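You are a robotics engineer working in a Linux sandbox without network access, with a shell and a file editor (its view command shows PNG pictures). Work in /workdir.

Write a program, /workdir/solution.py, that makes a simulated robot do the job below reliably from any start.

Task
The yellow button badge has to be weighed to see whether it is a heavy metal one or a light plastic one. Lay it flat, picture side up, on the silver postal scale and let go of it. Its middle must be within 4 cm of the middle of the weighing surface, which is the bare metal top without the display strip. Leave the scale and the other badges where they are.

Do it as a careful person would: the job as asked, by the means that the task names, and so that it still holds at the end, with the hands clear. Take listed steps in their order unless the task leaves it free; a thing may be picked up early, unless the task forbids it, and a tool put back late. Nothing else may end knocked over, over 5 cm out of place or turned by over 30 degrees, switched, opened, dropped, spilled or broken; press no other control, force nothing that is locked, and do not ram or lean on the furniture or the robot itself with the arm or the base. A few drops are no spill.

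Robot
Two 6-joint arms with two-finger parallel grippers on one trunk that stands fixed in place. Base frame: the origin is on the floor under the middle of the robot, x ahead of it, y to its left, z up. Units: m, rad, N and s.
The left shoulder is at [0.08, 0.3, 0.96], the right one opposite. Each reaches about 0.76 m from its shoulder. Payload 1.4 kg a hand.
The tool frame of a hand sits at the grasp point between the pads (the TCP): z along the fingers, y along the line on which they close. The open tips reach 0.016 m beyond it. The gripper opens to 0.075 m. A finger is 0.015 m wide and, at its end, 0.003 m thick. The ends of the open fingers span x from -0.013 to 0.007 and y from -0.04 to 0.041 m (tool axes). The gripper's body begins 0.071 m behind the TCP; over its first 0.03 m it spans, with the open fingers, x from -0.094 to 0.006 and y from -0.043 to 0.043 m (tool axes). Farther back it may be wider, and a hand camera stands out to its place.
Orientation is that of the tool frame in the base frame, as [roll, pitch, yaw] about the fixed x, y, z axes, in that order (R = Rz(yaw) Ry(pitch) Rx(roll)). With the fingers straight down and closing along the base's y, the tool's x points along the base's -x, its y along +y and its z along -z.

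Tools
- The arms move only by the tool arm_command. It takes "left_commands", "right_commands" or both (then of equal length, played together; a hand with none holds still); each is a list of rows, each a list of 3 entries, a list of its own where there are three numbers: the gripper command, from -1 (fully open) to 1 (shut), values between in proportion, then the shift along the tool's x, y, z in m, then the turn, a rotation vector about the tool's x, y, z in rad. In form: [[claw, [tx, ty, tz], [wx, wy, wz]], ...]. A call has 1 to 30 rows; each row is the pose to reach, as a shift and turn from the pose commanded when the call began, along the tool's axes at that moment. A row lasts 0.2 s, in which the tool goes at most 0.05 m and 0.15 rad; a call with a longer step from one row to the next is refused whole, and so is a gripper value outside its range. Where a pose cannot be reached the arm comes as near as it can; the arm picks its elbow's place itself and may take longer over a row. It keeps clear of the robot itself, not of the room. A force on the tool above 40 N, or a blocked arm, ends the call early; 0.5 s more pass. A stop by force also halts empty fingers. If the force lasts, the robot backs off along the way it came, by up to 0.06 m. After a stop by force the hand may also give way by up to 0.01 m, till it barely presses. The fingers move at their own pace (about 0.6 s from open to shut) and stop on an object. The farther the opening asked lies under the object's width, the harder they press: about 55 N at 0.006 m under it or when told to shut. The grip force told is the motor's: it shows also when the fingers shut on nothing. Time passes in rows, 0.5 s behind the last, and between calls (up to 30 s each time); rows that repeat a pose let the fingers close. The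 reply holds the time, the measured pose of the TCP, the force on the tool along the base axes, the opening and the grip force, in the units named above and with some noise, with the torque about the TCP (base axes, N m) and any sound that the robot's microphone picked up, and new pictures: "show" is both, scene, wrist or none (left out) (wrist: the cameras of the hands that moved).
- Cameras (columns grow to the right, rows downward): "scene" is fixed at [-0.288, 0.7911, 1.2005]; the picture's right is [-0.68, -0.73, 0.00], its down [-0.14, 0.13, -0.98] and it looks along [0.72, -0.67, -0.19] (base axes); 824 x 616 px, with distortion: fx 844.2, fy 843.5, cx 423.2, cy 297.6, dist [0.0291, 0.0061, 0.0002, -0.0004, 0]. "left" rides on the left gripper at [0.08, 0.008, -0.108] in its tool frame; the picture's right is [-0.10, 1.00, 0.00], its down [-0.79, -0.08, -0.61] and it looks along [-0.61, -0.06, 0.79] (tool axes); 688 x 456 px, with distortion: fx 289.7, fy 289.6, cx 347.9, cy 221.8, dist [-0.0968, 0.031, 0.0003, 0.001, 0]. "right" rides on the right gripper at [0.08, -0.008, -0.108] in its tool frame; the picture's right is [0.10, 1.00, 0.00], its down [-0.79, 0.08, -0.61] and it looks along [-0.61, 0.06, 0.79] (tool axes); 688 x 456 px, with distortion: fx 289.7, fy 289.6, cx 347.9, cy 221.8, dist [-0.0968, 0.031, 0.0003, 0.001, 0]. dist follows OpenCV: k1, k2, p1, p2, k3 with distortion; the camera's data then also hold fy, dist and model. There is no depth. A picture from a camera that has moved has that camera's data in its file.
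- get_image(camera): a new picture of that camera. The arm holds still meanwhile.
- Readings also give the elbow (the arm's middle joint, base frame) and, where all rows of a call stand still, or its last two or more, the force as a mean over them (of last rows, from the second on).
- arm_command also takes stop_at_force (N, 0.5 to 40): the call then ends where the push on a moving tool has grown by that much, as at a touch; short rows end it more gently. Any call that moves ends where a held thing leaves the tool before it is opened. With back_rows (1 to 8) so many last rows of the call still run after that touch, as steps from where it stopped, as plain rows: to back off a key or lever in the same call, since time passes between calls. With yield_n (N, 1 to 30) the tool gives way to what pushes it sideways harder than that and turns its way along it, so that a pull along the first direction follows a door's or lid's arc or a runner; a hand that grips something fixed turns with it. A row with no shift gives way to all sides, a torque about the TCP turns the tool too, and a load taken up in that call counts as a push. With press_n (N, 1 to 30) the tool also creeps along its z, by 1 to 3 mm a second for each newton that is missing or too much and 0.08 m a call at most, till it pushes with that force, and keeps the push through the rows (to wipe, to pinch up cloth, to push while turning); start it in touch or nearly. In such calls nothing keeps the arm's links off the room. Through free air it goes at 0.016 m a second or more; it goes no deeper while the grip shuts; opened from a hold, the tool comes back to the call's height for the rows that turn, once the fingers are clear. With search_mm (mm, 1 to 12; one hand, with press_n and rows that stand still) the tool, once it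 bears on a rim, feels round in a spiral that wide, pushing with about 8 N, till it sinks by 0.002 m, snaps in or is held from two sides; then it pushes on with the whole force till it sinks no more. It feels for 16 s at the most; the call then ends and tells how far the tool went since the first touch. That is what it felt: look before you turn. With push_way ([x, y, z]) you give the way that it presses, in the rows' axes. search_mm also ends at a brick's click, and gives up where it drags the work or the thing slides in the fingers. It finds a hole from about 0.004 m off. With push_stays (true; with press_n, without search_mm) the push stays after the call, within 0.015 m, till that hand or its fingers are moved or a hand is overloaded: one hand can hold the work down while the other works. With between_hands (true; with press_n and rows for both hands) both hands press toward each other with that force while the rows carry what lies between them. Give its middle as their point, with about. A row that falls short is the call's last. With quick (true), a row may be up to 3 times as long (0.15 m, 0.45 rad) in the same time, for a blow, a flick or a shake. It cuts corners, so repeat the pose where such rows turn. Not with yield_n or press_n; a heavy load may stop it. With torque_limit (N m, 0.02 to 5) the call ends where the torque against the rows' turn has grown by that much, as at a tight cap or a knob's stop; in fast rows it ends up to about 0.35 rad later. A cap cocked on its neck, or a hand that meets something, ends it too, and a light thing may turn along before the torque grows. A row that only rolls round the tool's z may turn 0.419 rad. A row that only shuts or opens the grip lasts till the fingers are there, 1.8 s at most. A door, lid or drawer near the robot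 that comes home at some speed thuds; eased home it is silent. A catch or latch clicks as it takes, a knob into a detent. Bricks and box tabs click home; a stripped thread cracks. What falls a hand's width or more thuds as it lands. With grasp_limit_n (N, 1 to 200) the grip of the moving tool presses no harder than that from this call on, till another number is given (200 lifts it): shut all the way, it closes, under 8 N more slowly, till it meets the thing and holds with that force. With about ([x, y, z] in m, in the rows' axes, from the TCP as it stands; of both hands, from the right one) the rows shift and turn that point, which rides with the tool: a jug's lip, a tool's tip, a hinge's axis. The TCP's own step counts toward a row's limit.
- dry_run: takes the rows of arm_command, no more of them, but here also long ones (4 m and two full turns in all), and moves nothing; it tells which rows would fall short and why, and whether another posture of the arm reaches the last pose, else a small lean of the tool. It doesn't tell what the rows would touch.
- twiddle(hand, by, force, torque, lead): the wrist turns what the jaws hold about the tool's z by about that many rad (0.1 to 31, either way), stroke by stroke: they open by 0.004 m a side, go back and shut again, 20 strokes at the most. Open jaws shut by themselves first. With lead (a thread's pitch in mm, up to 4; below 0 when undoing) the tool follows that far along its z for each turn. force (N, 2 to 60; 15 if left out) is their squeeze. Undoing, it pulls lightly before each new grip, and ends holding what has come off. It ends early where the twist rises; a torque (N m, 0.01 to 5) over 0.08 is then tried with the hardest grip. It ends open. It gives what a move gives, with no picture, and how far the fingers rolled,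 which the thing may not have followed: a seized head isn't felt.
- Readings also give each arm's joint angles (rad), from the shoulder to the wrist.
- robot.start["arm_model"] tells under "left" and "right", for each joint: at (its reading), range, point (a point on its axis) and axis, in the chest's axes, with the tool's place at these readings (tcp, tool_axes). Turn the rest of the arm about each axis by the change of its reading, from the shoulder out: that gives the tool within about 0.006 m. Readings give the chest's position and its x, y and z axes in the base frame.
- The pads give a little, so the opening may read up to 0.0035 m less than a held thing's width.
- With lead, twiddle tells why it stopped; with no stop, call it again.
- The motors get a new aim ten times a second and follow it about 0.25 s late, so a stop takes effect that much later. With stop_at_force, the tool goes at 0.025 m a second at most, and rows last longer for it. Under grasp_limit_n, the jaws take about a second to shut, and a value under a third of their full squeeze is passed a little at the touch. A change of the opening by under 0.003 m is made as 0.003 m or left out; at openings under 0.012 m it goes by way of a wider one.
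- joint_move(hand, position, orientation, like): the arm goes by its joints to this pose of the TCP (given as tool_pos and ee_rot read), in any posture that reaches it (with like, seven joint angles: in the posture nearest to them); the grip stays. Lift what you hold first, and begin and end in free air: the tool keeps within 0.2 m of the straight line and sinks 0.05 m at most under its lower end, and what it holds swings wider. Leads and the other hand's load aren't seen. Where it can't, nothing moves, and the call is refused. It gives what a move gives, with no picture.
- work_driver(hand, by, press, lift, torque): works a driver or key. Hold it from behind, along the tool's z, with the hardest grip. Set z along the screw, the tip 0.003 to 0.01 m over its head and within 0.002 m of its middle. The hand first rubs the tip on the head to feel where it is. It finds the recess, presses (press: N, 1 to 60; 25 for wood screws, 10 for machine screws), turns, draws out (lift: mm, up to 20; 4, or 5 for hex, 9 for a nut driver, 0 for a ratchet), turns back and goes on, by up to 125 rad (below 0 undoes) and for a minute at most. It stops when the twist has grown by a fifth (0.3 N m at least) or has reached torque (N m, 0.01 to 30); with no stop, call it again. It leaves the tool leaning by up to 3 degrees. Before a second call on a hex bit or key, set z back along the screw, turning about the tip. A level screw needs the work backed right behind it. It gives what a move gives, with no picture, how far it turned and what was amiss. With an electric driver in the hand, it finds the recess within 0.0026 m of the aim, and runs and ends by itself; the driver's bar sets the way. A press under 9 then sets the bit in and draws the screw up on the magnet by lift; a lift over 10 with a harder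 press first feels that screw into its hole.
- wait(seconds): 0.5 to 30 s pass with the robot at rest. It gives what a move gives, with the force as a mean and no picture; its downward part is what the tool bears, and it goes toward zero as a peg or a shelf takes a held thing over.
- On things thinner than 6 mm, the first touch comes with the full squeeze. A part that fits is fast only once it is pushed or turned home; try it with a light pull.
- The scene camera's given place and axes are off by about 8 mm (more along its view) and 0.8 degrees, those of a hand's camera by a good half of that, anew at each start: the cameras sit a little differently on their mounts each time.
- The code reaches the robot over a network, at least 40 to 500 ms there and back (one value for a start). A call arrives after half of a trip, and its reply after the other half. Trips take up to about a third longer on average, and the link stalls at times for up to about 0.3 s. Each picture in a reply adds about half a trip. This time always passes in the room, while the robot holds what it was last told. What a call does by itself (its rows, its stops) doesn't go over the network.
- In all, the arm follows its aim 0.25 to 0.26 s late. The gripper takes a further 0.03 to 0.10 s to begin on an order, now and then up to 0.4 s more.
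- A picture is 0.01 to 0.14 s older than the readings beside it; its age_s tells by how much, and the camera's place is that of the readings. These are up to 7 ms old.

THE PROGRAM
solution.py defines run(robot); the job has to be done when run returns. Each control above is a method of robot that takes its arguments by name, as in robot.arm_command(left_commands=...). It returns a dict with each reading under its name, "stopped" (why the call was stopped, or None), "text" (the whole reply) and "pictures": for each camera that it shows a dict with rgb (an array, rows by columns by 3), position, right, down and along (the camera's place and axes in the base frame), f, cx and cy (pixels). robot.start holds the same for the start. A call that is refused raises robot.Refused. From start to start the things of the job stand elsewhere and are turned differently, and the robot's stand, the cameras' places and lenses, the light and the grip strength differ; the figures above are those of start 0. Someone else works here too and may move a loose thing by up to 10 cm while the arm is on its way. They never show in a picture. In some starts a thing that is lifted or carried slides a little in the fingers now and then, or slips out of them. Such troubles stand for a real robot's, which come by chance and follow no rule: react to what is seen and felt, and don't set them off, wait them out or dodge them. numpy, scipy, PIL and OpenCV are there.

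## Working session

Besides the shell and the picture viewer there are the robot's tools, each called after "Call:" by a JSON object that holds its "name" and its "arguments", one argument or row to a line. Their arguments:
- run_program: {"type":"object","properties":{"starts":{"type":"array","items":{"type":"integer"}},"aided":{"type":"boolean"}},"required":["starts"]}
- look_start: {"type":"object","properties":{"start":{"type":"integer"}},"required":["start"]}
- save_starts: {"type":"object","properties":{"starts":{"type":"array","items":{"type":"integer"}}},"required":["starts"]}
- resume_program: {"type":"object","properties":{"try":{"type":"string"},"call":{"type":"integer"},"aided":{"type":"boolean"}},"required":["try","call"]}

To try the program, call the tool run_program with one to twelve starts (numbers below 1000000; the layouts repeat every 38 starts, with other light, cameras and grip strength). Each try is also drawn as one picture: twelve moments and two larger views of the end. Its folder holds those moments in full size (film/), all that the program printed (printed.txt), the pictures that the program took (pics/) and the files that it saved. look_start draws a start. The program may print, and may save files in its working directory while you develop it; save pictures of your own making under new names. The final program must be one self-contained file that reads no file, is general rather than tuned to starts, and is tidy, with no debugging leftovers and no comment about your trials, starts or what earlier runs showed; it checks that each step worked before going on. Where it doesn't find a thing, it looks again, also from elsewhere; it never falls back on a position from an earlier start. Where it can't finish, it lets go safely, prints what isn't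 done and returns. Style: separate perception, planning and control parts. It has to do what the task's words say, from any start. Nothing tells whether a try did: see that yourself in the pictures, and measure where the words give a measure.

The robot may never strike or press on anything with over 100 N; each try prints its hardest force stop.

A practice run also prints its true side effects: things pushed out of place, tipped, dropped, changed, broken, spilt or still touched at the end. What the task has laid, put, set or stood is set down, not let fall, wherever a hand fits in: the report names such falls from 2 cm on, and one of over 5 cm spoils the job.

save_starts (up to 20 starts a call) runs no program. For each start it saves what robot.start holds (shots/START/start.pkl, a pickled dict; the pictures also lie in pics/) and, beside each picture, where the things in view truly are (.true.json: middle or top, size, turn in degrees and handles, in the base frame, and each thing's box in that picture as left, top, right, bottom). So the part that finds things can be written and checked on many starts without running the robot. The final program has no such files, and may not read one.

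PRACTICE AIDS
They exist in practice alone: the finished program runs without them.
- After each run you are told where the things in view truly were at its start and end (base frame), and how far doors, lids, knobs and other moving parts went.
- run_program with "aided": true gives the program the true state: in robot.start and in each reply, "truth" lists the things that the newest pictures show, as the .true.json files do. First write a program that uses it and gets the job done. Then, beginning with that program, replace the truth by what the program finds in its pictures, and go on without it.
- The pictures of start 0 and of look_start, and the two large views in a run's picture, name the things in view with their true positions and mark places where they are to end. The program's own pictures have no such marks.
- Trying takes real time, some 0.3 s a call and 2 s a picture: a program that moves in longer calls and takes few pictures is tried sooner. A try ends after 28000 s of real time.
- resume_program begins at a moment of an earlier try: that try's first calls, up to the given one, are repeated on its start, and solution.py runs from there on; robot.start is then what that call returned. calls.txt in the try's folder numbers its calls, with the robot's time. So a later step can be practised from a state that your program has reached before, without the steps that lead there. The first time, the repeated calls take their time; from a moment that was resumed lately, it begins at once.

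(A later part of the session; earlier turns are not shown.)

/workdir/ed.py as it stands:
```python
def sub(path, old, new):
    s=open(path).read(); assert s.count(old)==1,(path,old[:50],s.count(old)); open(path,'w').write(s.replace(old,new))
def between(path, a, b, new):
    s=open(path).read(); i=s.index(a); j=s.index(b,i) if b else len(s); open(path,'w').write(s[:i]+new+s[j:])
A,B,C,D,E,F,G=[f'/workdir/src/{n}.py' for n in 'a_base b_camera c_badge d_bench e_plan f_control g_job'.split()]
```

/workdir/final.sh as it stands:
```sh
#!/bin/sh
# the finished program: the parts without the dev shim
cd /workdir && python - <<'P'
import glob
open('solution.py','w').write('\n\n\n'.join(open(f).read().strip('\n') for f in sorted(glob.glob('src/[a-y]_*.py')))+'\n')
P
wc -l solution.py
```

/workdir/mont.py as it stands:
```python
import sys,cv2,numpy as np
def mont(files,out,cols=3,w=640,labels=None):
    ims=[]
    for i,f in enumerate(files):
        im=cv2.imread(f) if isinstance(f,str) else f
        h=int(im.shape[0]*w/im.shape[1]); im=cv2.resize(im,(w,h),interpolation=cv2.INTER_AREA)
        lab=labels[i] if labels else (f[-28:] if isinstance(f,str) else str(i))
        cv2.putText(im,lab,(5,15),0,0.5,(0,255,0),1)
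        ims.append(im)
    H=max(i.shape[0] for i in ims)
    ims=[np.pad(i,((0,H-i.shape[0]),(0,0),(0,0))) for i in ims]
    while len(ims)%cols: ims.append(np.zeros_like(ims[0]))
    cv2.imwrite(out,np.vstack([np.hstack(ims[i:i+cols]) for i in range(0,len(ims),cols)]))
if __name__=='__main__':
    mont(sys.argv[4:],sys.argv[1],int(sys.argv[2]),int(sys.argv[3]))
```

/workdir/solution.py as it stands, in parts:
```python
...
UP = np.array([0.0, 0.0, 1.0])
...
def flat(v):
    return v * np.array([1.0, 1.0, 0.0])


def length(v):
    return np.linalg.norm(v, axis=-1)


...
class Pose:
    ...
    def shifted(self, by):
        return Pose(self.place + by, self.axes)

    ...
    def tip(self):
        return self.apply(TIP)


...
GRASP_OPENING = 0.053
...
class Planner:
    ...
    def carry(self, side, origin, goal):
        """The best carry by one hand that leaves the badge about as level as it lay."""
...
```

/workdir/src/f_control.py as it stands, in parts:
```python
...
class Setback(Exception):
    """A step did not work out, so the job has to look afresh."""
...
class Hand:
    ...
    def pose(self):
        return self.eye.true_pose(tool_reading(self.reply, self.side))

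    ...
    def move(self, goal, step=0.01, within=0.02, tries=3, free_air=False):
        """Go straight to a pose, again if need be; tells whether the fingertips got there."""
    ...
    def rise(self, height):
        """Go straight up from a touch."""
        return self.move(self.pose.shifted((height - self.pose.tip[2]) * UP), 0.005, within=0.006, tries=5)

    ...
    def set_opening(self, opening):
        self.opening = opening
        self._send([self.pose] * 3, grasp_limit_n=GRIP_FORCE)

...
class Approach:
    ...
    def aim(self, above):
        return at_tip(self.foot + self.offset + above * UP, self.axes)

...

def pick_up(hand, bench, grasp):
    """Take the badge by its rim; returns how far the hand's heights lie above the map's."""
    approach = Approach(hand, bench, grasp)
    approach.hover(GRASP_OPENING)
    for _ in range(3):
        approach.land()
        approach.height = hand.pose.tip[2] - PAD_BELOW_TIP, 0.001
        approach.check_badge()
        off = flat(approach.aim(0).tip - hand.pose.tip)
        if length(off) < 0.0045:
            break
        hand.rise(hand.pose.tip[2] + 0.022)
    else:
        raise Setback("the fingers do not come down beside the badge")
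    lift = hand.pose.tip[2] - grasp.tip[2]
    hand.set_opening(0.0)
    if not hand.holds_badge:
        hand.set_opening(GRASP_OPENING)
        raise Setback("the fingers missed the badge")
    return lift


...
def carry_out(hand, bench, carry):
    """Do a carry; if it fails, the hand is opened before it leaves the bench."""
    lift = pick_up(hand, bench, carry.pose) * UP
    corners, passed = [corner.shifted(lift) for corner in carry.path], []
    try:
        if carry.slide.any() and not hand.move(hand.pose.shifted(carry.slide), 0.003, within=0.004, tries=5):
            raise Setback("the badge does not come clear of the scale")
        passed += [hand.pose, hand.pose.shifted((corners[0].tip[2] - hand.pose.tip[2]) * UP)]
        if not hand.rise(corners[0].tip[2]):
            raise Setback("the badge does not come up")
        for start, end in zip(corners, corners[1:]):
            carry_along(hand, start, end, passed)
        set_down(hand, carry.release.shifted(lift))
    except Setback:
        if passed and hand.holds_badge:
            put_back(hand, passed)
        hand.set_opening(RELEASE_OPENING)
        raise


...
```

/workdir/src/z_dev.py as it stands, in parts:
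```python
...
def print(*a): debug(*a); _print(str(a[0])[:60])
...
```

```bash
cd /workdir && cat > tmp/e.py <<'EOF'
from ed import *
sub(F,'''def pick_up(hand, bench, grasp):
    """Take the badge by its rim; returns how far the hand's heights lie above the map's."""
''','''def straddle(hand, bench, grasp):
    """Stand the open fingers either side of the badge; returns how far the hand's heights lie above the map's."""
''')
sub(F,'''        off = flat(approach.aim(0).tip - hand.pose.tip)
        if length(off) < 0.0045:
            break
        hand.rise(hand.pose.tip[2] + 0.022)
    else:
        raise Setback("the fingers do not come down beside the badge")
    lift = hand.pose.tip[2] - grasp.tip[2]
    hand.set_opening(0.0)
    if not hand.holds_badge:
        hand.set_opening(GRASP_OPENING)
        raise Setback("the fingers missed the badge")
    return lift
''','''        if length(flat(approach.aim(0).tip - hand.pose.tip)) < 0.0045:
            return hand.pose.tip[2] - grasp.tip[2]
        hand.rise(hand.pose.tip[2] + 0.022)
    raise Setback("the fingers do not come down beside the badge")


def take_hold(hand, slide):
    """Grip the badge by its rim and draw it to where it can be lifted."""
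    hand.set_opening(0.0)
    if not hand.holds_badge:
        raise Setback("the fingers missed the badge")
    if slide.any() and not hand.move(hand.pose.shifted(slide), 0.003, within=0.005, tries=5):
        raise Setback("the badge does not come clear of the scale")
''')
sub(F,'''    lift = pick_up(hand, bench, carry.pose) * UP
''','''    lift = straddle(hand, bench, carry.pose) * UP
''')
sub(F,'''        if carry.slide.any() and not hand.move(hand.pose.shifted(carry.slide), 0.003, within=0.004, tries=5):
            raise Setback("the badge does not come clear of the scale")
        passed +=''','''        take_hold(hand, carry.slide)
        passed +=''')
EOF
PYTHONPATH=. python3 tmp/e.py && sed -n '/^def straddle/,$p' src/f_control.py && grep -n "pick_up" src/*.py; ./final.sh && python3 -c "import solution" && awk 'length>120' solution.py | wc -l
```

```text
def straddle(hand, bench, grasp):
    """Stand the open fingers either side of the badge; returns how far the hand's heights lie above the map's."""
    approach = Approach(hand, bench, grasp)
    approach.hover(GRASP_OPENING)
    for _ in range(3):
        approach.land()
        approach.height = hand.pose.tip[2] - PAD_BELOW_TIP, 0.001
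        approach.check_badge()
        if length(flat(approach.aim(0).tip - hand.pose.tip)) < 0.0045:
            return hand.pose.tip[2] - grasp.tip[2]
        hand.rise(hand.pose.tip[2] + 0.022)
    raise Setback("the fingers do not come down beside the badge")


def take_hold(hand, slide):
    """Grip the badge by its rim and draw it to where it can be lifted."""
    hand.set_opening(0.0)
    if not hand.holds_badge:
        raise Setback("the fingers missed the badge")
    if slide.any() and not hand.move(hand.pose.shifted(slide), 0.003, within=0.005, tries=5):
        raise Setback("the badge does not come clear of the scale")


def carry_along(hand, start, end, passed):
    """Carry the badge along a line in checked legs, noting those that are done.

    The first legs are short, because the hand bobs while its joints change direction.
    """
    poses, stride = line(start, end, 0.007, 0.05), 1
    while poses:
        pose, poses, stride = poses[:stride][-1], poses[stride:], min(stride + 1, 6)
        hand.move(pose, within=0.006)
        if not hand.holds_badge:
            raise Setback("the badge slipped from the fingers")
        if hand.pose.tip[2] < pose.tip[2] - 0.008 or length(flat(hand.pose.tip - pose.tip)) > 0.012:
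            raise Setback("the hand strayed from its path")
        passed.append(pose)


def set_down(hand, release):
    """Lower the badge till it bears on what is under it, and only then let go."""
    hand.move(release.shifted(0.008 * UP), 0.004, within=0.005)
    if abs(hand.touch_down(release)) > 0.012:
        raise Setback("the badge does not come to rest at the height it should")
    hand.set_opening(RELEASE_OPENING)


def put_back(hand, passed):
    """Take the badge back the way it came, as far as that works, and set it down where it was lifted."""
    with suppress(Setback):
        for pose in reversed(passed[1:]):
            hand.move(pose, within=0.008)
        set_down(hand, passed[0])


def carry_out(hand, bench, carry):
    """Do a carry; if it fails, the hand is opened before it leaves the bench."""
    lift = straddle(hand, bench, carry.pose) * UP
    corners, passed = [corner.shifted(lift) for corner in carry.path], []
    try:
        take_hold(hand, carry.slide)
        passed += [hand.pose, hand.pose.shifted((corners[0].tip[2] - hand.pose.tip[2]) * UP)]
        if not hand.rise(corners[0].tip[2]):
            raise Setback("the badge does not come up")
        for start, end in zip(corners, corners[1:]):
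            carry_along(hand, start, end, passed)
        set_down(hand, carry.release.shifted(lift))
    except Setback:
        if passed and hand.holds_badge:
            put_back(hand, passed)
        hand.set_opening(RELEASE_OPENING)
        raise


def nudge_out(hand, bench, nudge):
    """Do a nudge, with the fingertips sliding lightly over the bench."""
    approach = Approach(hand, bench, nudge.pose)
    approach.hover(0.0)
    approach.land()
    start = at_tip(hand.pose.tip, nudge.pose.axes)
    way = nudge.way + NUDGE_GAP * unit(nudge.way) + flat(approach.aim(0).tip - start.tip)
    for pose in line(start, start.shifted(way), 0.007):
        hand.move(pose, 0.004, tries=1)
        if length(hand.pose.tip - pose.tip) > 0.02:
            raise Setback("the badge does not slide")


1354 solution.py
0
```

Call:
{"name": "run_program", "arguments": {
  "starts": [152,156,160,172,173,178]
}}

```text
start 152: the program ran to its end; ended at 127 s after 81 calls; force stops 0; side effects: none; picture: runs/020_start152/film.png
truly, at the start (base frame, m): button badge middle [0.696, 0.239, 0.883], turned 49.0 degrees; postal scale pan top [0.602, -0.01, 0.898], turned 90.0 degrees; badge blank middle [0.6, 0.37, 0.883], turned 100.0 degrees; badge blank middle [0.6, 0.425, 0.883], turned 50.0 degrees; badge blank middle [0.6, 0.48, 0.883], turned 0.0 degrees; rubber stamp middle [0.67, 0.31, 0.919], turned -90.0 degrees; postal scale middle [0.62, -0.01, 0.889], turned 90.0 degrees; postal scale tare button middle [0.706, 0.045, 0.899], slid to -0.0 (shut 0.0, open 0.002); band shirt middle [0.821, -0.425, 0.885], its own corners [[0.703, -0.285, 0.882], [0.932, -0.284, 0.882], [0.773, -0.371, 0.883], [0.868, -0.371, 0.885]], 33% lying open; open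 disc mailer middle [0.64, -0.67, 0.888], turned -90.0 degrees
truly, at the end (base frame, m): button badge middle [0.606, -0.009, 0.901], turned -15.0 degrees; postal scale pan top [0.602, -0.01, 0.898], turned 90.0 degrees; badge blank middle [0.6, 0.37, 0.883], turned 100.0 degrees; badge blank middle [0.6, 0.425, 0.883], turned 50.0 degrees; rubber stamp middle [0.67, 0.31, 0.919], turned -90.0 degrees; badge blank middle [0.6, 0.48, 0.883], turned 0.0 degrees; postal scale middle [0.62, -0.01, 0.889], turned 90.0 degrees
truly, parts that move: postal scale tare button slides from 0 (shut) to 2 (open) mm: -0 at the start, -0 to -0 on the way, -0 at the end
Done: the badge lies on the scale.

start 156: the program ran to its end; ended at 176 s after 110 calls; force stops 0; side effects: none; picture: runs/020_start156/film.png
truly, at the start (base frame, m): button badge middle [0.678, -0.012, 0.883], turned 104.0 degrees; postal scale pan top [0.646, -0.15, 0.898], turned 90.0 degrees; badge blank middle [0.55, 0.32, 0.883], turned 100.0 degrees; badge blank middle [0.55, 0.375, 0.883], turned 50.0 degrees; badge blank middle [0.55, 0.43, 0.883], turned 0.0 degrees; postal scale middle [0.664, -0.15, 0.889], turned 90.0 degrees; rubber stamp middle [0.714, 0.17, 0.919], turned -90.0 degrees; postal scale tare button middle [0.75, -0.095, 0.899], slid to -0.0 (shut 0.0, open 0.002); band shirt middle [0.771, -0.475, 0.885], its own corners [[0.653, -0.335, 0.882], [0.882, -0.334, 0.882], [0.723, -0.421, 0.883], [0.818, -0.421, 0.885]], 33% lying open
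truly, at the end (base frame, m): button badge middle [0.645, -0.151, 0.901], turned 89.0 degrees; postal scale pan top [0.646, -0.15, 0.898], turned 90.0 degrees; badge blank middle [0.55, 0.32, 0.883], turned 100.0 degrees; badge blank middle [0.55, 0.375, 0.883], turned 50.0 degrees; badge blank middle [0.55, 0.43, 0.883], turned 0.0 degrees; postal scale middle [0.664, -0.15, 0.889], turned 90.0 degrees; rubber stamp middle [0.714, 0.17, 0.919], turned -90.0 degrees
truly, parts that move: postal scale tare button slides from 0 (shut) to 2 (open) mm: -0 at the start, -0 to -0 on the way, -0 at the end
Done: the badge lies on the scale.

start 160: the program ran to its end; ended at 139 s after 76 calls; force stops 0; side effects: none; picture: runs/020_start160/film.png
truly, at the start (base frame, m): button badge middle [0.582, 0.076, 0.883], turned -39.0 degrees; postal scale pan top [0.626, -0.05, 0.898], turned 90.0 degrees; badge blank middle [0.55, 0.42, 0.883], turned 100.0 degrees; badge blank middle [0.55, 0.475, 0.883], turned 50.0 degrees; badge blank middle [0.55, 0.53, 0.883], turned 0.0 degrees; rubber stamp middle [0.694, 0.27, 0.919], turned -90.0 degrees; postal scale middle [0.644, -0.05, 0.889], turned 90.0 degrees; open disc mailer middle [0.59, -0.62, 0.888], turned -90.0 degrees; band shirt middle [0.771, -0.375, 0.885], its own corners [[0.653, -0.235, 0.882], [0.882, -0.234, 0.882], [0.723, -0.321, 0.883], [0.818, -0.321, 0.885]], 33% lying open; postal scale tare button middle [0.73, 0.005, 0.899], slid to -0.0 (shut 0.0, open 0.002); open disc mailer flap middle [0.692, -0.62, 0.978], turned to 105.0 degrees (shut 0.0, open 115.0)
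truly, at the end (base frame, m): button badge middle [0.631, -0.049, 0.901], turned 12.0 degrees; postal scale pan top [0.626, -0.05, 0.898], turned 90.0 degrees; badge blank middle [0.55, 0.42, 0.883], turned 100.0 degrees; badge blank middle [0.55, 0.475, 0.883], turned 50.0 degrees; badge blank middle [0.55, 0.53, 0.883], turned 0.0 degrees; rubber stamp middle [0.694, 0.27, 0.919], turned -90.0 degrees; postal scale middle [0.644, -0.05, 0.889], turned 90.0 degrees
truly, parts that move: postal scale tare button slides from 0 (shut) to 2 (open) mm: -0 at the start, -0 to -0 on the way, -0 at the end; open disc mailer flap turns from 0 (shut) to 115 (open) degrees: 105 at the start, 105 to 105 on the way, 105 at the end
Done: the badge lies on the scale.

start 172: the program ran to its end; ended at 116 s after 76 calls; force stops 0; side effects: none; picture: runs/020_start172/film.png
truly, at the start (base frame, m): button badge middle [0.588, 0.128, 0.883], turned -87.0 degrees; postal scale pan top [0.658, -0.1, 0.898], turned 90.0 degrees; badge blank middle [0.6, 0.37, 0.883], turned 100.0 degrees; badge blank middle [0.6, 0.425, 0.883], turned 50.0 degrees; badge blank middle [0.6, 0.48, 0.883], turned 0.0 degrees; rubber stamp middle [0.726, 0.22, 0.919], turned -90.0 degrees; postal scale middle [0.676, -0.1, 0.889], turned 90.0 degrees; band shirt middle [0.821, -0.425, 0.885], its own corners [[0.703, -0.285, 0.882], [0.932, -0.284, 0.882], [0.773, -0.371, 0.883], [0.868, -0.371, 0.885]], 33% lying open; open disc mailer middle [0.64, -0.67, 0.888], turned -90.0 degrees; postal scale tare button middle [0.762, -0.045, 0.899], slid to -0.0 (shut 0.0, open 0.002)
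truly, at the end (base frame, m): button badge middle [0.661, -0.098, 0.901], turned -116.0 degrees; postal scale pan top [0.658, -0.1, 0.898], turned 90.0 degrees; badge blank middle [0.6, 0.37, 0.883], turned 100.0 degrees; badge blank middle [0.6, 0.425, 0.883], turned 50.0 degrees; badge blank middle [0.6, 0.48, 0.883], turned 0.0 degrees; rubber stamp middle [0.726, 0.22, 0.919], turned -90.0 degrees; postal scale middle [0.676, -0.1, 0.889], turned 90.0 degrees
truly, parts that move: postal scale tare button slides from 0 (shut) to 2 (open) mm: -0 at the start, -0 to -0 on the way, -0 at the end
Done: the badge lies on the scale.

start 173: the program ran to its end; ended at 165 s after 97 calls; force stops 0; side effects: none; picture: runs/020_start173/film.png
truly, at the start (base frame, m): button badge middle [0.633, 0.199, 0.883], turned -49.0 degrees; postal scale pan top [0.552, 0.035, 0.898], turned 90.0 degrees; badge blank middle [0.55, 0.37, 0.883], turned 100.0 degrees; badge blank middle [0.55, 0.425, 0.883], turned 50.0 degrees; rubber stamp middle [0.62, 0.355, 0.919], turned -90.0 degrees; badge blank middle [0.55, 0.48, 0.883], turned 0.0 degrees; postal scale middle [0.57, 0.035, 0.889], turned 90.0 degrees; postal scale tare button middle [0.656, 0.09, 0.899], slid to -0.0 (shut 0.0, open 0.002); band shirt middle [0.771, -0.425, 0.885], its own corners [[0.653, -0.285, 0.882], [0.882, -0.284, 0.882], [0.723, -0.371, 0.883], [0.818, -0.371, 0.885]], 33% lying open; open disc mailer middle [0.59, -0.67, 0.888], turned -90.0 degrees
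truly, at the end (base frame, m): button badge middle [0.548, 0.034, 0.901], turned -103.0 degrees; postal scale pan top [0.552, 0.035, 0.898], turned 90.0 degrees; badge blank middle [0.55, 0.37, 0.883], turned 100.0 degrees; badge blank middle [0.55, 0.425, 0.883], turned 50.0 degrees; rubber stamp middle [0.62, 0.355, 0.919], turned -90.0 degrees; badge blank middle [0.55, 0.48, 0.883], turned 0.0 degrees; postal scale middle [0.57, 0.035, 0.889], turned 90.0 degrees; postal scale tare button middle [0.656, 0.09, 0.899], slid to -0.0 (shut 0.0, open 0.002)
truly, parts that move: postal scale tare button slides from 0 (shut) to 2 (open) mm: -0 at the start, -0 to -0 on the way, -0 at the end
Looking again: the badge is not where it was.
Done: the badge lies on the scale.

start 178: the program ran to its end; ended at 155 s after 96 calls; force stops 0; side effects: none; picture: runs/020_start178/film.png
truly, at the start (base frame, m): button badge middle [0.556, 0.262, 0.883], turned 2.0 degrees; postal scale pan top [0.602, 0.057, 0.898], turned 90.0 degrees; badge blank middle [0.6, 0.42, 0.883], turned 100.0 degrees; badge blank middle [0.6, 0.475, 0.883], turned 50.0 degrees; rubber stamp middle [0.67, 0.377, 0.919], turned -90.0 degrees; badge blank middle [0.6, 0.53, 0.883], turned 0.0 degrees; postal scale middle [0.62, 0.057, 0.889], turned 90.0 degrees; postal scale tare button middle [0.706, 0.112, 0.899], slid to -0.0 (shut 0.0, open 0.002); open disc mailer middle [0.64, -0.62, 0.888], turned -90.0 degrees; band shirt middle [0.821, -0.375, 0.885], its own corners [[0.703, -0.235, 0.882], [0.932, -0.234, 0.882], [0.773, -0.321, 0.883], [0.868, -0.321, 0.885]], 33% lying open
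truly, at the end (base frame, m): button badge middle [0.597, 0.059, 0.901], turned 25.0 degrees; postal scale pan top [0.602, 0.057, 0.898], turned 90.0 degrees; badge blank middle [0.6, 0.42, 0.883], turned 100.0 degrees; badge blank middle [0.6, 0.475, 0.883], turned 50.0 degrees; rubber stamp middle [0.67, 0.377, 0.919], turned -90.0 degrees; badge blank middle [0.6, 0.53, 0.883], turned 0.0 degrees; postal scale middle [0.62, 0.057, 0.889], turned 90.0 degrees
truly, parts that move: postal scale tare button slides from 0 (shut) to 2 (open) mm: -0 at the start, -0 to -0 on the way, -0 at the end
Looking again: the badge is not where it was.
Done: the badge lies on the scale.
```

Call:
{"name": "run_program", "arguments": {
  "starts": [28,29,30,31,32,33,34,35,36,37]
}}

```text
start 28: the program ran to its end; ended at 125 s after 78 calls; force stops 0; side effects: none; picture: runs/021_start28/film.png
truly, at the start (base frame, m): button badge middle [0.66, 0.081, 0.883], turned 2.0 degrees; postal scale pan top [0.552, -0.063, 0.898], turned 90.0 degrees; rubber stamp middle [0.62, 0.257, 0.919], turned -90.0 degrees; badge blank middle [0.55, 0.48, 0.883], turned 0.0 degrees; postal scale middle [0.57, -0.063, 0.889], turned 90.0 degrees; postal scale tare button middle [0.656, -0.008, 0.899], slid to -0.0 (shut 0.0, open 0.002); band shirt middle [0.771, -0.425, 0.885], its own corners [[0.653, -0.285, 0.882], [0.882, -0.284, 0.882], [0.723, -0.371, 0.883], [0.818, -0.371, 0.885]], 33% lying open; open disc mailer middle [0.59, -0.67, 0.888], turned -90.0 degrees
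truly, at the end (base frame, m): button badge middle [0.556, -0.06, 0.901], turned -22.0 degrees; postal scale pan top [0.552, -0.063, 0.898], turned 90.0 degrees; badge blank middle [0.55, 0.37, 0.883], turned 100.0 degrees; badge blank middle [0.55, 0.425, 0.883], turned 50.0 degrees; rubber stamp middle [0.62, 0.257, 0.919], turned -90.0 degrees; badge blank middle [0.55, 0.48, 0.883], turned 0.0 degrees; postal scale middle [0.57, -0.063, 0.889], turned 90.0 degrees
truly, parts that move: postal scale tare button slides from 0 (shut) to 2 (open) mm: -0 at the start, -0 to -0 on the way, -0 at the end
Done: the badge lies on the scale.

start 29: the program ran to its end; ended at 268 s after 146 calls; force stops 0; side effects: none; picture: runs/021_start29/film.png
truly, at the start (base frame, m): button badge middle [0.654, 0.202, 0.883], turned -36.0 degrees; postal scale pan top [0.669, -0.05, 0.898], turned 90.0 degrees; badge blank middle [0.55, 0.42, 0.883], turned 100.0 degrees; badge blank middle [0.55, 0.475, 0.883], turned 50.0 degrees; badge blank middle [0.55, 0.53, 0.883], turned 0.0 degrees; rubber stamp middle [0.737, 0.27, 0.919], turned -90.0 degrees; open disc mailer middle [0.59, -0.62, 0.888], turned -90.0 degrees; band shirt middle [0.771, -0.375, 0.885], its own corners [[0.653, -0.235, 0.882], [0.882, -0.234, 0.882], [0.723, -0.321, 0.883], [0.818, -0.321, 0.885]], 33% lying open; postal scale middle [0.687, -0.05, 0.889], turned 90.0 degrees; open disc mailer flap middle [0.692, -0.62, 0.978], turned to 105.0 degrees (shut 0.0, open 115.0)
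truly, at the end (base frame, m): button badge middle [0.665, -0.049, 0.901], turned -66.0 degrees; postal scale pan top [0.669, -0.05, 0.898], turned 90.0 degrees; badge blank middle [0.55, 0.42, 0.883], turned 100.0 degrees; badge blank middle [0.55, 0.475, 0.883], turned 50.0 degrees; badge blank middle [0.55, 0.53, 0.883], turned 0.0 degrees; rubber stamp middle [0.737, 0.27, 0.919], turned -90.0 degrees
truly, parts that move: open disc mailer flap turns from 0 (shut) to 115 (open) degrees: 105 at the start, 105 to 105 on the way, 105 at the end; postal scale tare button slides from 0 (shut) to 2 (open) mm: -0 at the start, -0 to -0 on the way, -0 at the end
Looking again: the badge is not where it was.
Done: the badge lies on the scale.

start 30: the program ran to its end; ended at 126 s after 78 calls; force stops 0; side effects: none; picture: runs/021_start30/film.png
truly, at the start (base frame, m): button badge middle [0.671, -0.008, 0.883], turned 158.0 degrees; postal scale pan top [0.66, -0.15, 0.898], turned 90.0 degrees; badge blank middle [0.55, 0.32, 0.883], turned 100.0 degrees; badge blank middle [0.55, 0.375, 0.883], turned 50.0 degrees; badge blank middle [0.55, 0.43, 0.883], turned 0.0 degrees; postal scale middle [0.678, -0.15, 0.889], turned 90.0 degrees; rubber stamp middle [0.728, 0.17, 0.919], turned -90.0 degrees; band shirt middle [0.771, -0.475, 0.885], its own corners [[0.653, -0.335, 0.882], [0.882, -0.334, 0.882], [0.723, -0.421, 0.883], [0.818, -0.421, 0.885]], 33% lying open; postal scale tare button middle [0.764, -0.095, 0.899], slid to -0.0 (shut 0.0, open 0.002)
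truly, at the end (base frame, m): button badge middle [0.662, -0.148, 0.901], turned 150.0 degrees; postal scale pan top [0.66, -0.15, 0.898], turned 90.0 degrees; badge blank middle [0.55, 0.32, 0.883], turned 100.0 degrees; badge blank middle [0.55, 0.375, 0.883], turned 50.0 degrees; badge blank middle [0.55, 0.43, 0.883], turned 0.0 degrees; postal scale middle [0.678, -0.15, 0.889], turned 90.0 degrees; rubber stamp middle [0.728, 0.17, 0.919], turned -90.0 degrees
truly, parts that move: postal scale tare button slides from 0 (shut) to 2 (open) mm: -0 at the start, -0 to -0 on the way, -0 at the end
Done: the badge lies on the scale.

start 31: the program ran to its end; ended at 173 s after 90 calls; force stops 0; side effects: none; picture: runs/021_start31/film.png
truly, at the start (base frame, m): button badge middle [0.551, 0.246, 0.883], turned -3.0 degrees; postal scale pan top [0.552, 0.042, 0.898], turned 90.0 degrees; badge blank middle [0.55, 0.32, 0.883], turned 100.0 degrees; badge blank middle [0.55, 0.375, 0.883], turned 50.0 degrees; badge blank middle [0.55, 0.43, 0.883], turned 0.0 degrees; rubber stamp middle [0.62, 0.362, 0.919], turned -90.0 degrees; postal scale middle [0.57, 0.042, 0.889], turned 90.0 degrees; postal scale tare button middle [0.656, 0.097, 0.899], slid to -0.0 (shut 0.0, open 0.002); band shirt middle [0.771, -0.475, 0.885], its own corners [[0.653, -0.335, 0.882], [0.882, -0.334, 0.882], [0.723, -0.421, 0.883], [0.818, -0.421, 0.885]], 33% lying open
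truly, at the end (base frame, m): button badge middle [0.55, 0.044, 0.901], turned -33.0 degrees; postal scale pan top [0.552, 0.042, 0.898], turned 90.0 degrees; badge blank middle [0.55, 0.32, 0.883], turned 100.0 degrees; badge blank middle [0.55, 0.375, 0.883], turned 50.0 degrees; badge blank middle [0.55, 0.43, 0.883], turned 0.0 degrees; rubber stamp middle [0.62, 0.362, 0.919], turned -90.0 degrees; postal scale middle [0.57, 0.042, 0.889], turned 90.0 degrees; postal scale tare button middle [0.656, 0.097, 0.899], slid to -0.0 (shut 0.0, open 0.002)
truly, parts that move: postal scale tare button slides from 0 (shut) to 2 (open) mm: -0 at the start, -0 to -0 on the way, -0 at the end; badge press lever turns from -62 (shut) to 0 (open) degrees: -62 at the start, -62 to -62 on the way, -62 at the end
Looking again: the badge is not where it was.
Done: the badge lies on the scale.

start 32: the program ran to its end; ended at 132 s after 77 calls; force stops 0; side effects: none; picture: runs/021_start32/film.png
truly, at the start (base frame, m): button badge middle [0.667, 0.012, 0.883], turned 158.0 degrees; postal scale pan top [0.552, -0.203, 0.898], turned 90.0 degrees; badge blank middle [0.55, 0.18, 0.883], turned 0.0 degrees; postal scale middle [0.57, -0.203, 0.889], turned 90.0 degrees; badge blank middle [0.55, 0.125, 0.883], turned 50.0 degrees; badge blank middle [0.55, 0.07, 0.883], turned 100.0 degrees; rubber stamp middle [0.62, 0.117, 0.919], turned -90.0 degrees; postal scale tare button middle [0.656, -0.148, 0.899], slid to -0.0 (shut 0.0, open 0.002); badge press lever middle [0.756, 0.32, 1.081], turned to -62.0 degrees (shut -62.0, open 0.0)
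truly, at the end (base frame, m): button badge middle [0.554, -0.204, 0.901], turned 147.0 degrees; postal scale pan top [0.552, -0.203, 0.898], turned 90.0 degrees; postal scale middle [0.57, -0.203, 0.889], turned 90.0 degrees; badge blank middle [0.55, 0.18, 0.883], turned 0.0 degrees; badge blank middle [0.55, 0.125, 0.883], turned 50.0 degrees; badge blank middle [0.55, 0.07, 0.883], turned 100.0 degrees; rubber stamp middle [0.62, 0.117, 0.919], turned -90.0 degrees; postal scale tare button middle [0.656, -0.148, 0.899], slid to -0.0 (shut 0.0, open 0.002); badge press lever middle [0.756, 0.32, 1.081], turned to -62.0 degrees (shut -62.0, open 0.0)
truly, parts that move: postal scale tare button slides from 0 (shut) to 2 (open) mm: -0 at the start, -0 to -0 on the way, -0 at the end; badge press lever turns from -62 (shut) to 0 (open) degrees: -62 at the start, -62 to -62 on the way, -62 at the end
Done: the badge lies on the scale.

start 33: the program ran to its end; ended at 288 s after 152 calls; force stops 0; side effects: none; picture: runs/021_start33/film.png
truly, at the start (base frame, m): button badge middle [0.67, 0.173, 0.883], turned 18.0 degrees; postal scale pan top [0.685, -0.1, 0.898], turned 90.0 degrees; badge blank middle [0.55, 0.37, 0.883], turned 100.0 degrees; badge blank middle [0.55, 0.425, 0.883], turned 50.0 degrees; badge blank middle [0.55, 0.48, 0.883], turned 0.0 degrees; postal scale middle [0.703, -0.1, 0.889], turned 90.0 degrees; rubber stamp middle [0.753, 0.22, 0.919], turned -90.0 degrees; band shirt middle [0.771, -0.425, 0.885], its own corners [[0.653, -0.285, 0.882], [0.882, -0.284, 0.882], [0.723, -0.371, 0.883], [0.818, -0.371, 0.885]], 33% lying open; open disc mailer middle [0.59, -0.67, 0.888], turned -90.0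 degrees
truly, at the end (base frame, m): button badge middle [0.683, -0.103, 0.901], turned -31.0 degrees; postal scale pan top [0.685, -0.1, 0.898], turned 90.0 degrees; badge blank middle [0.55, 0.37, 0.883], turned 100.0 degrees; badge blank middle [0.55, 0.425, 0.883], turned 50.0 degrees; badge blank middle [0.55, 0.48, 0.883], turned 0.0 degrees
truly, parts that move: postal scale tare button slides from 0 (shut) to 2 (open) mm: -0 at the start, -0 to -0 on the way, -0 at the end
Looking again: the badge is not where it was.
Done: the badge lies on the scale.

start 34: the program ran to its end; ended at 130 s after 75 calls; force stops 0; side effects: none; picture: runs/021_start34/film.png
truly, at the start (base frame, m): button badge middle [0.587, 0.102, 0.883], turned -52.0 degrees; postal scale pan top [0.636, -0.1, 0.898], turned 90.0 degrees; badge blank middle [0.55, 0.37, 0.883], turned 100.0 degrees; badge blank middle [0.55, 0.425, 0.883], turned 50.0 degrees; badge blank middle [0.55, 0.48, 0.883], turned 0.0 degrees; rubber stamp middle [0.704, 0.22, 0.919], turned -90.0 degrees; postal scale middle [0.654, -0.1, 0.889], turned 90.0 degrees; band shirt middle [0.771, -0.425, 0.885], its own corners [[0.653, -0.285, 0.882], [0.882, -0.284, 0.882], [0.723, -0.371, 0.883], [0.818, -0.371, 0.885]], 33% lying open; open disc mailer middle [0.59, -0.67, 0.888], turned -90.0 degrees; postal scale tare button middle [0.74, -0.045, 0.899], slid to -0.0 (shut 0.0, open 0.002)
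truly, at the end (base frame, m): button badge middle [0.632, -0.102, 0.901], turned -70.0 degrees; postal scale pan top [0.636, -0.1, 0.898], turned 90.0 degrees; badge blank middle [0.55, 0.37, 0.883], turned 100.0 degrees; badge blank middle [0.55, 0.425, 0.883], turned 50.0 degrees; badge blank middle [0.55, 0.48, 0.883], turned 0.0 degrees; rubber stamp middle [0.704, 0.22, 0.919], turned -90.0 degrees; postal scale middle [0.654, -0.1, 0.889], turned 90.0 degrees
truly, parts that move: postal scale tare button slides from 0 (shut) to 2 (open) mm: -0 at the start, -0 to -0 on the way, -0 at the end
Done: the badge lies on the scale.

start 35: the program ran to its end; ended at 171 s after 98 calls; force stops 0; side effects: none; picture: runs/021_start35/film.png
truly, at the start (base frame, m): button badge middle [0.677, 0.203, 0.883], turned -177.0 degrees; postal scale pan top [0.552, 0.011, 0.898], turned 90.0 degrees; badge blank middle [0.55, 0.37, 0.883], turned 100.0 degrees; badge blank middle [0.55, 0.425, 0.883], turned 50.0 degrees; rubber stamp middle [0.62, 0.331, 0.919], turned -90.0 degrees; badge blank middle [0.55, 0.48, 0.883], turned 0.0 degrees; postal scale middle [0.57, 0.011, 0.889], turned 90.0 degrees; postal scale tare button middle [0.656, 0.066, 0.899], slid to -0.0 (shut 0.0, open 0.002); band shirt middle [0.771, -0.425, 0.885], its own corners [[0.653, -0.285, 0.882], [0.882, -0.284, 0.882], [0.723, -0.371, 0.883], [0.818, -0.371, 0.885]], 33% lying open; open disc mailer middle [0.59, -0.67, 0.888], turned -90.0 degrees
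truly, at the end (base frame, m): button badge middle [0.551, 0.006, 0.901], turned -172.0 degrees; postal scale pan top [0.552, 0.011, 0.898], turned 90.0 degrees; badge blank middle [0.55, 0.37, 0.883], turned 100.0 degrees; badge blank middle [0.55, 0.425, 0.883], turned 50.0 degrees; rubber stamp middle [0.62, 0.331, 0.919], turned -90.0 degrees; badge blank middle [0.55, 0.48, 0.883], turned 0.0 degrees; postal scale middle [0.57, 0.011, 0.889], turned 90.0 degrees; postal scale tare button middle [0.656, 0.066, 0.899], slid to -0.0 (shut 0.0, open 0.002)
truly, parts that move: postal scale tare button slides from 0 (shut) to 2 (open) mm: -0 at the start, -0 to -0 on the way, -0 at the end
Looking again: the badge is not where it was.
Done: the badge lies on the scale.

start 36: the program ran to its end; ended at 199 s after 131 calls; force stops 0; side effects: none; picture: runs/021_start36/film.png
truly, at the start (base frame, m): button badge middle [0.645, -0.02, 0.883], turned -93.0 degrees; postal scale pan top [0.671, -0.15, 0.898], turned 90.0 degrees; badge blank middle [0.55, 0.32, 0.883], turned 100.0 degrees; badge blank middle [0.55, 0.375, 0.883], turned 50.0 degrees; badge blank middle [0.55, 0.43, 0.883], turned 0.0 degrees; postal scale middle [0.689, -0.15, 0.889], turned 90.0 degrees; rubber stamp middle [0.739, 0.17, 0.919], turned -90.0 degrees; band shirt middle [0.771, -0.475, 0.885], its own corners [[0.653, -0.335, 0.882], [0.882, -0.334, 0.882], [0.723, -0.421, 0.883], [0.818, -0.421, 0.885]], 33% lying open; postal scale tare button middle [0.775, -0.095, 0.899], slid to -0.0 (shut 0.0, open 0.002)
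truly, at the end (base frame, m): button badge middle [0.672, -0.149, 0.901], turned -116.0 degrees; postal scale pan top [0.671, -0.15, 0.898], turned 90.0 degrees; badge blank middle [0.55, 0.32, 0.883], turned 100.0 degrees; badge blank middle [0.55, 0.375, 0.883], turned 50.0 degrees; badge blank middle [0.55, 0.43, 0.883], turned 0.0 degrees; postal scale middle [0.689, -0.15, 0.889], turned 90.0 degrees
truly, parts that move: postal scale tare button slides from 0 (shut) to 2 (open) mm: -0 at the start, -0 to -0 on the way, -0 at the end
Done: the badge lies on the scale.

start 37: the program ran to its end; ended at 116 s after 68 calls; force stops 0; side effects: none; picture: runs/021_start37/film.png
truly, at the start (base frame, m): button badge middle [0.638, 0.151, 0.883], turned -62.0 degrees; postal scale pan top [0.602, -0.004, 0.898], turned 90.0 degrees; badge blank middle [0.6, 0.475, 0.883], turned 50.0 degrees; rubber stamp middle [0.67, 0.316, 0.919], turned -90.0 degrees; badge blank middle [0.6, 0.53, 0.883], turned 0.0 degrees; postal scale middle [0.62, -0.004, 0.889], turned 90.0 degrees; postal scale tare button middle [0.706, 0.051, 0.899], slid to -0.0 (shut 0.0, open 0.002); open disc mailer middle [0.64, -0.62, 0.888], turned -90.0 degrees; band shirt middle [0.821, -0.375, 0.885], its own corners [[0.703, -0.235, 0.882], [0.932, -0.234, 0.882], [0.773, -0.321, 0.883], [0.868, -0.321, 0.885]], 33% lying open
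truly, at the end (base frame, m): button badge middle [0.6, -0.004, 0.901], turned -75.0 degrees; postal scale pan top [0.602, -0.004, 0.898], turned 90.0 degrees; badge blank middle [0.6, 0.42, 0.883], turned 100.0 degrees; rubber stamp middle [0.67, 0.316, 0.919], turned -90.0 degrees; badge blank middle [0.6, 0.475, 0.883], turned 50.0 degrees; badge blank middle [0.6, 0.53, 0.883], turned 0.0 degrees
truly, parts that move: postal scale tare button slides from 0 (shut) to 2 (open) mm: -0 at the start, -0 to -0 on the way, -0 at the end
Done: the badge lies on the scale.
```

```bash
cd /workdir && ls runs/021_start29 runs/021_start29/film runs/021_start29/pics | head -60; python3 -c "
import cv2; print(cv2.imread('runs/021_start29/film.png').shape)"; cmp solution.py runs/021_start29/solution.py && echo same
```

```text
runs/021_start29:
calls.txt
film
film.png
pics
printed.txt
solution.py

runs/021_start29/film:
00_0s.png
01_19s.png
02_43s.png
03_60s.png
04_82s.png
05_100s.png
06_112s.png
07_133s.png
08_159s.png
09_194s.png
10_228s.png
11_268s.png

runs/021_start29/pics:
000_left.json
000_left.png
000_right.json
000_right.png
000_scene.json
000_scene.png
007_left.json
007_left.png
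010_left.json
010_left.png
013_left.json
013_left.png
015_right.json
015_right.png
018_right.json
018_right.png
020_right.json
020_right.png
023_left.json
023_left.png
028_left.json
028_left.png
036_left.json
036_left.png
039_left.json
039_left.png
041_left.json
041_left.png
044_right.json
044_right.png
046_right.json
046_right.png
049_right.json
049_right.png
052_left.json
052_left.png
058_left.json
(1000, 1280, 3)
same
```

View /workdir/runs/021_start33/film.png

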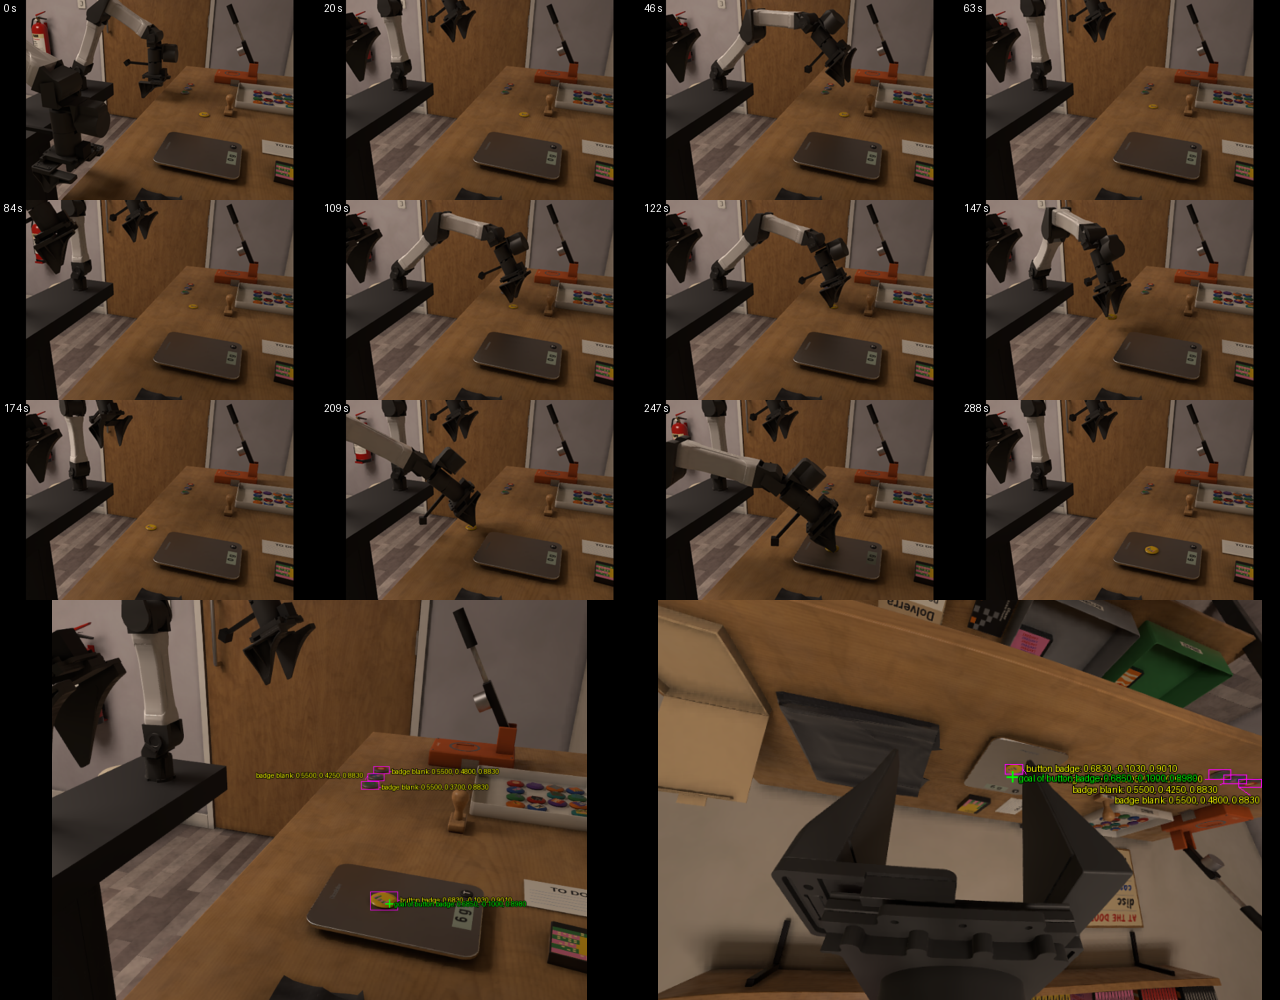

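```bash
cd /workdir && python3 - <<'EOF'
import cv2,glob,numpy as np
from mont import mont
ims=[];lab=[]
for s in range(28,38):
    im=cv2.imread(sorted(glob.glob(f'runs/021_start{s}/film/*.png'))[-1])
    h,w=im.shape[:2]
    ims.append((255*(im/255.)**.8).astype(np.uint8)); lab.append(str(s))
print(h,w)
mont(ims,'tmp/a.png',4,480,labels=lab)
EOF
grep -il "held thing\|stopped" runs/021_start*/calls.txt runs/020_start*/calls.txt; cat runs/021_start*/printed.txt | sort | uniq -c
```

```text
400 640
     10 Done: the badge lies on the scale.
      4 Looking again: the badge is not where it was.
```

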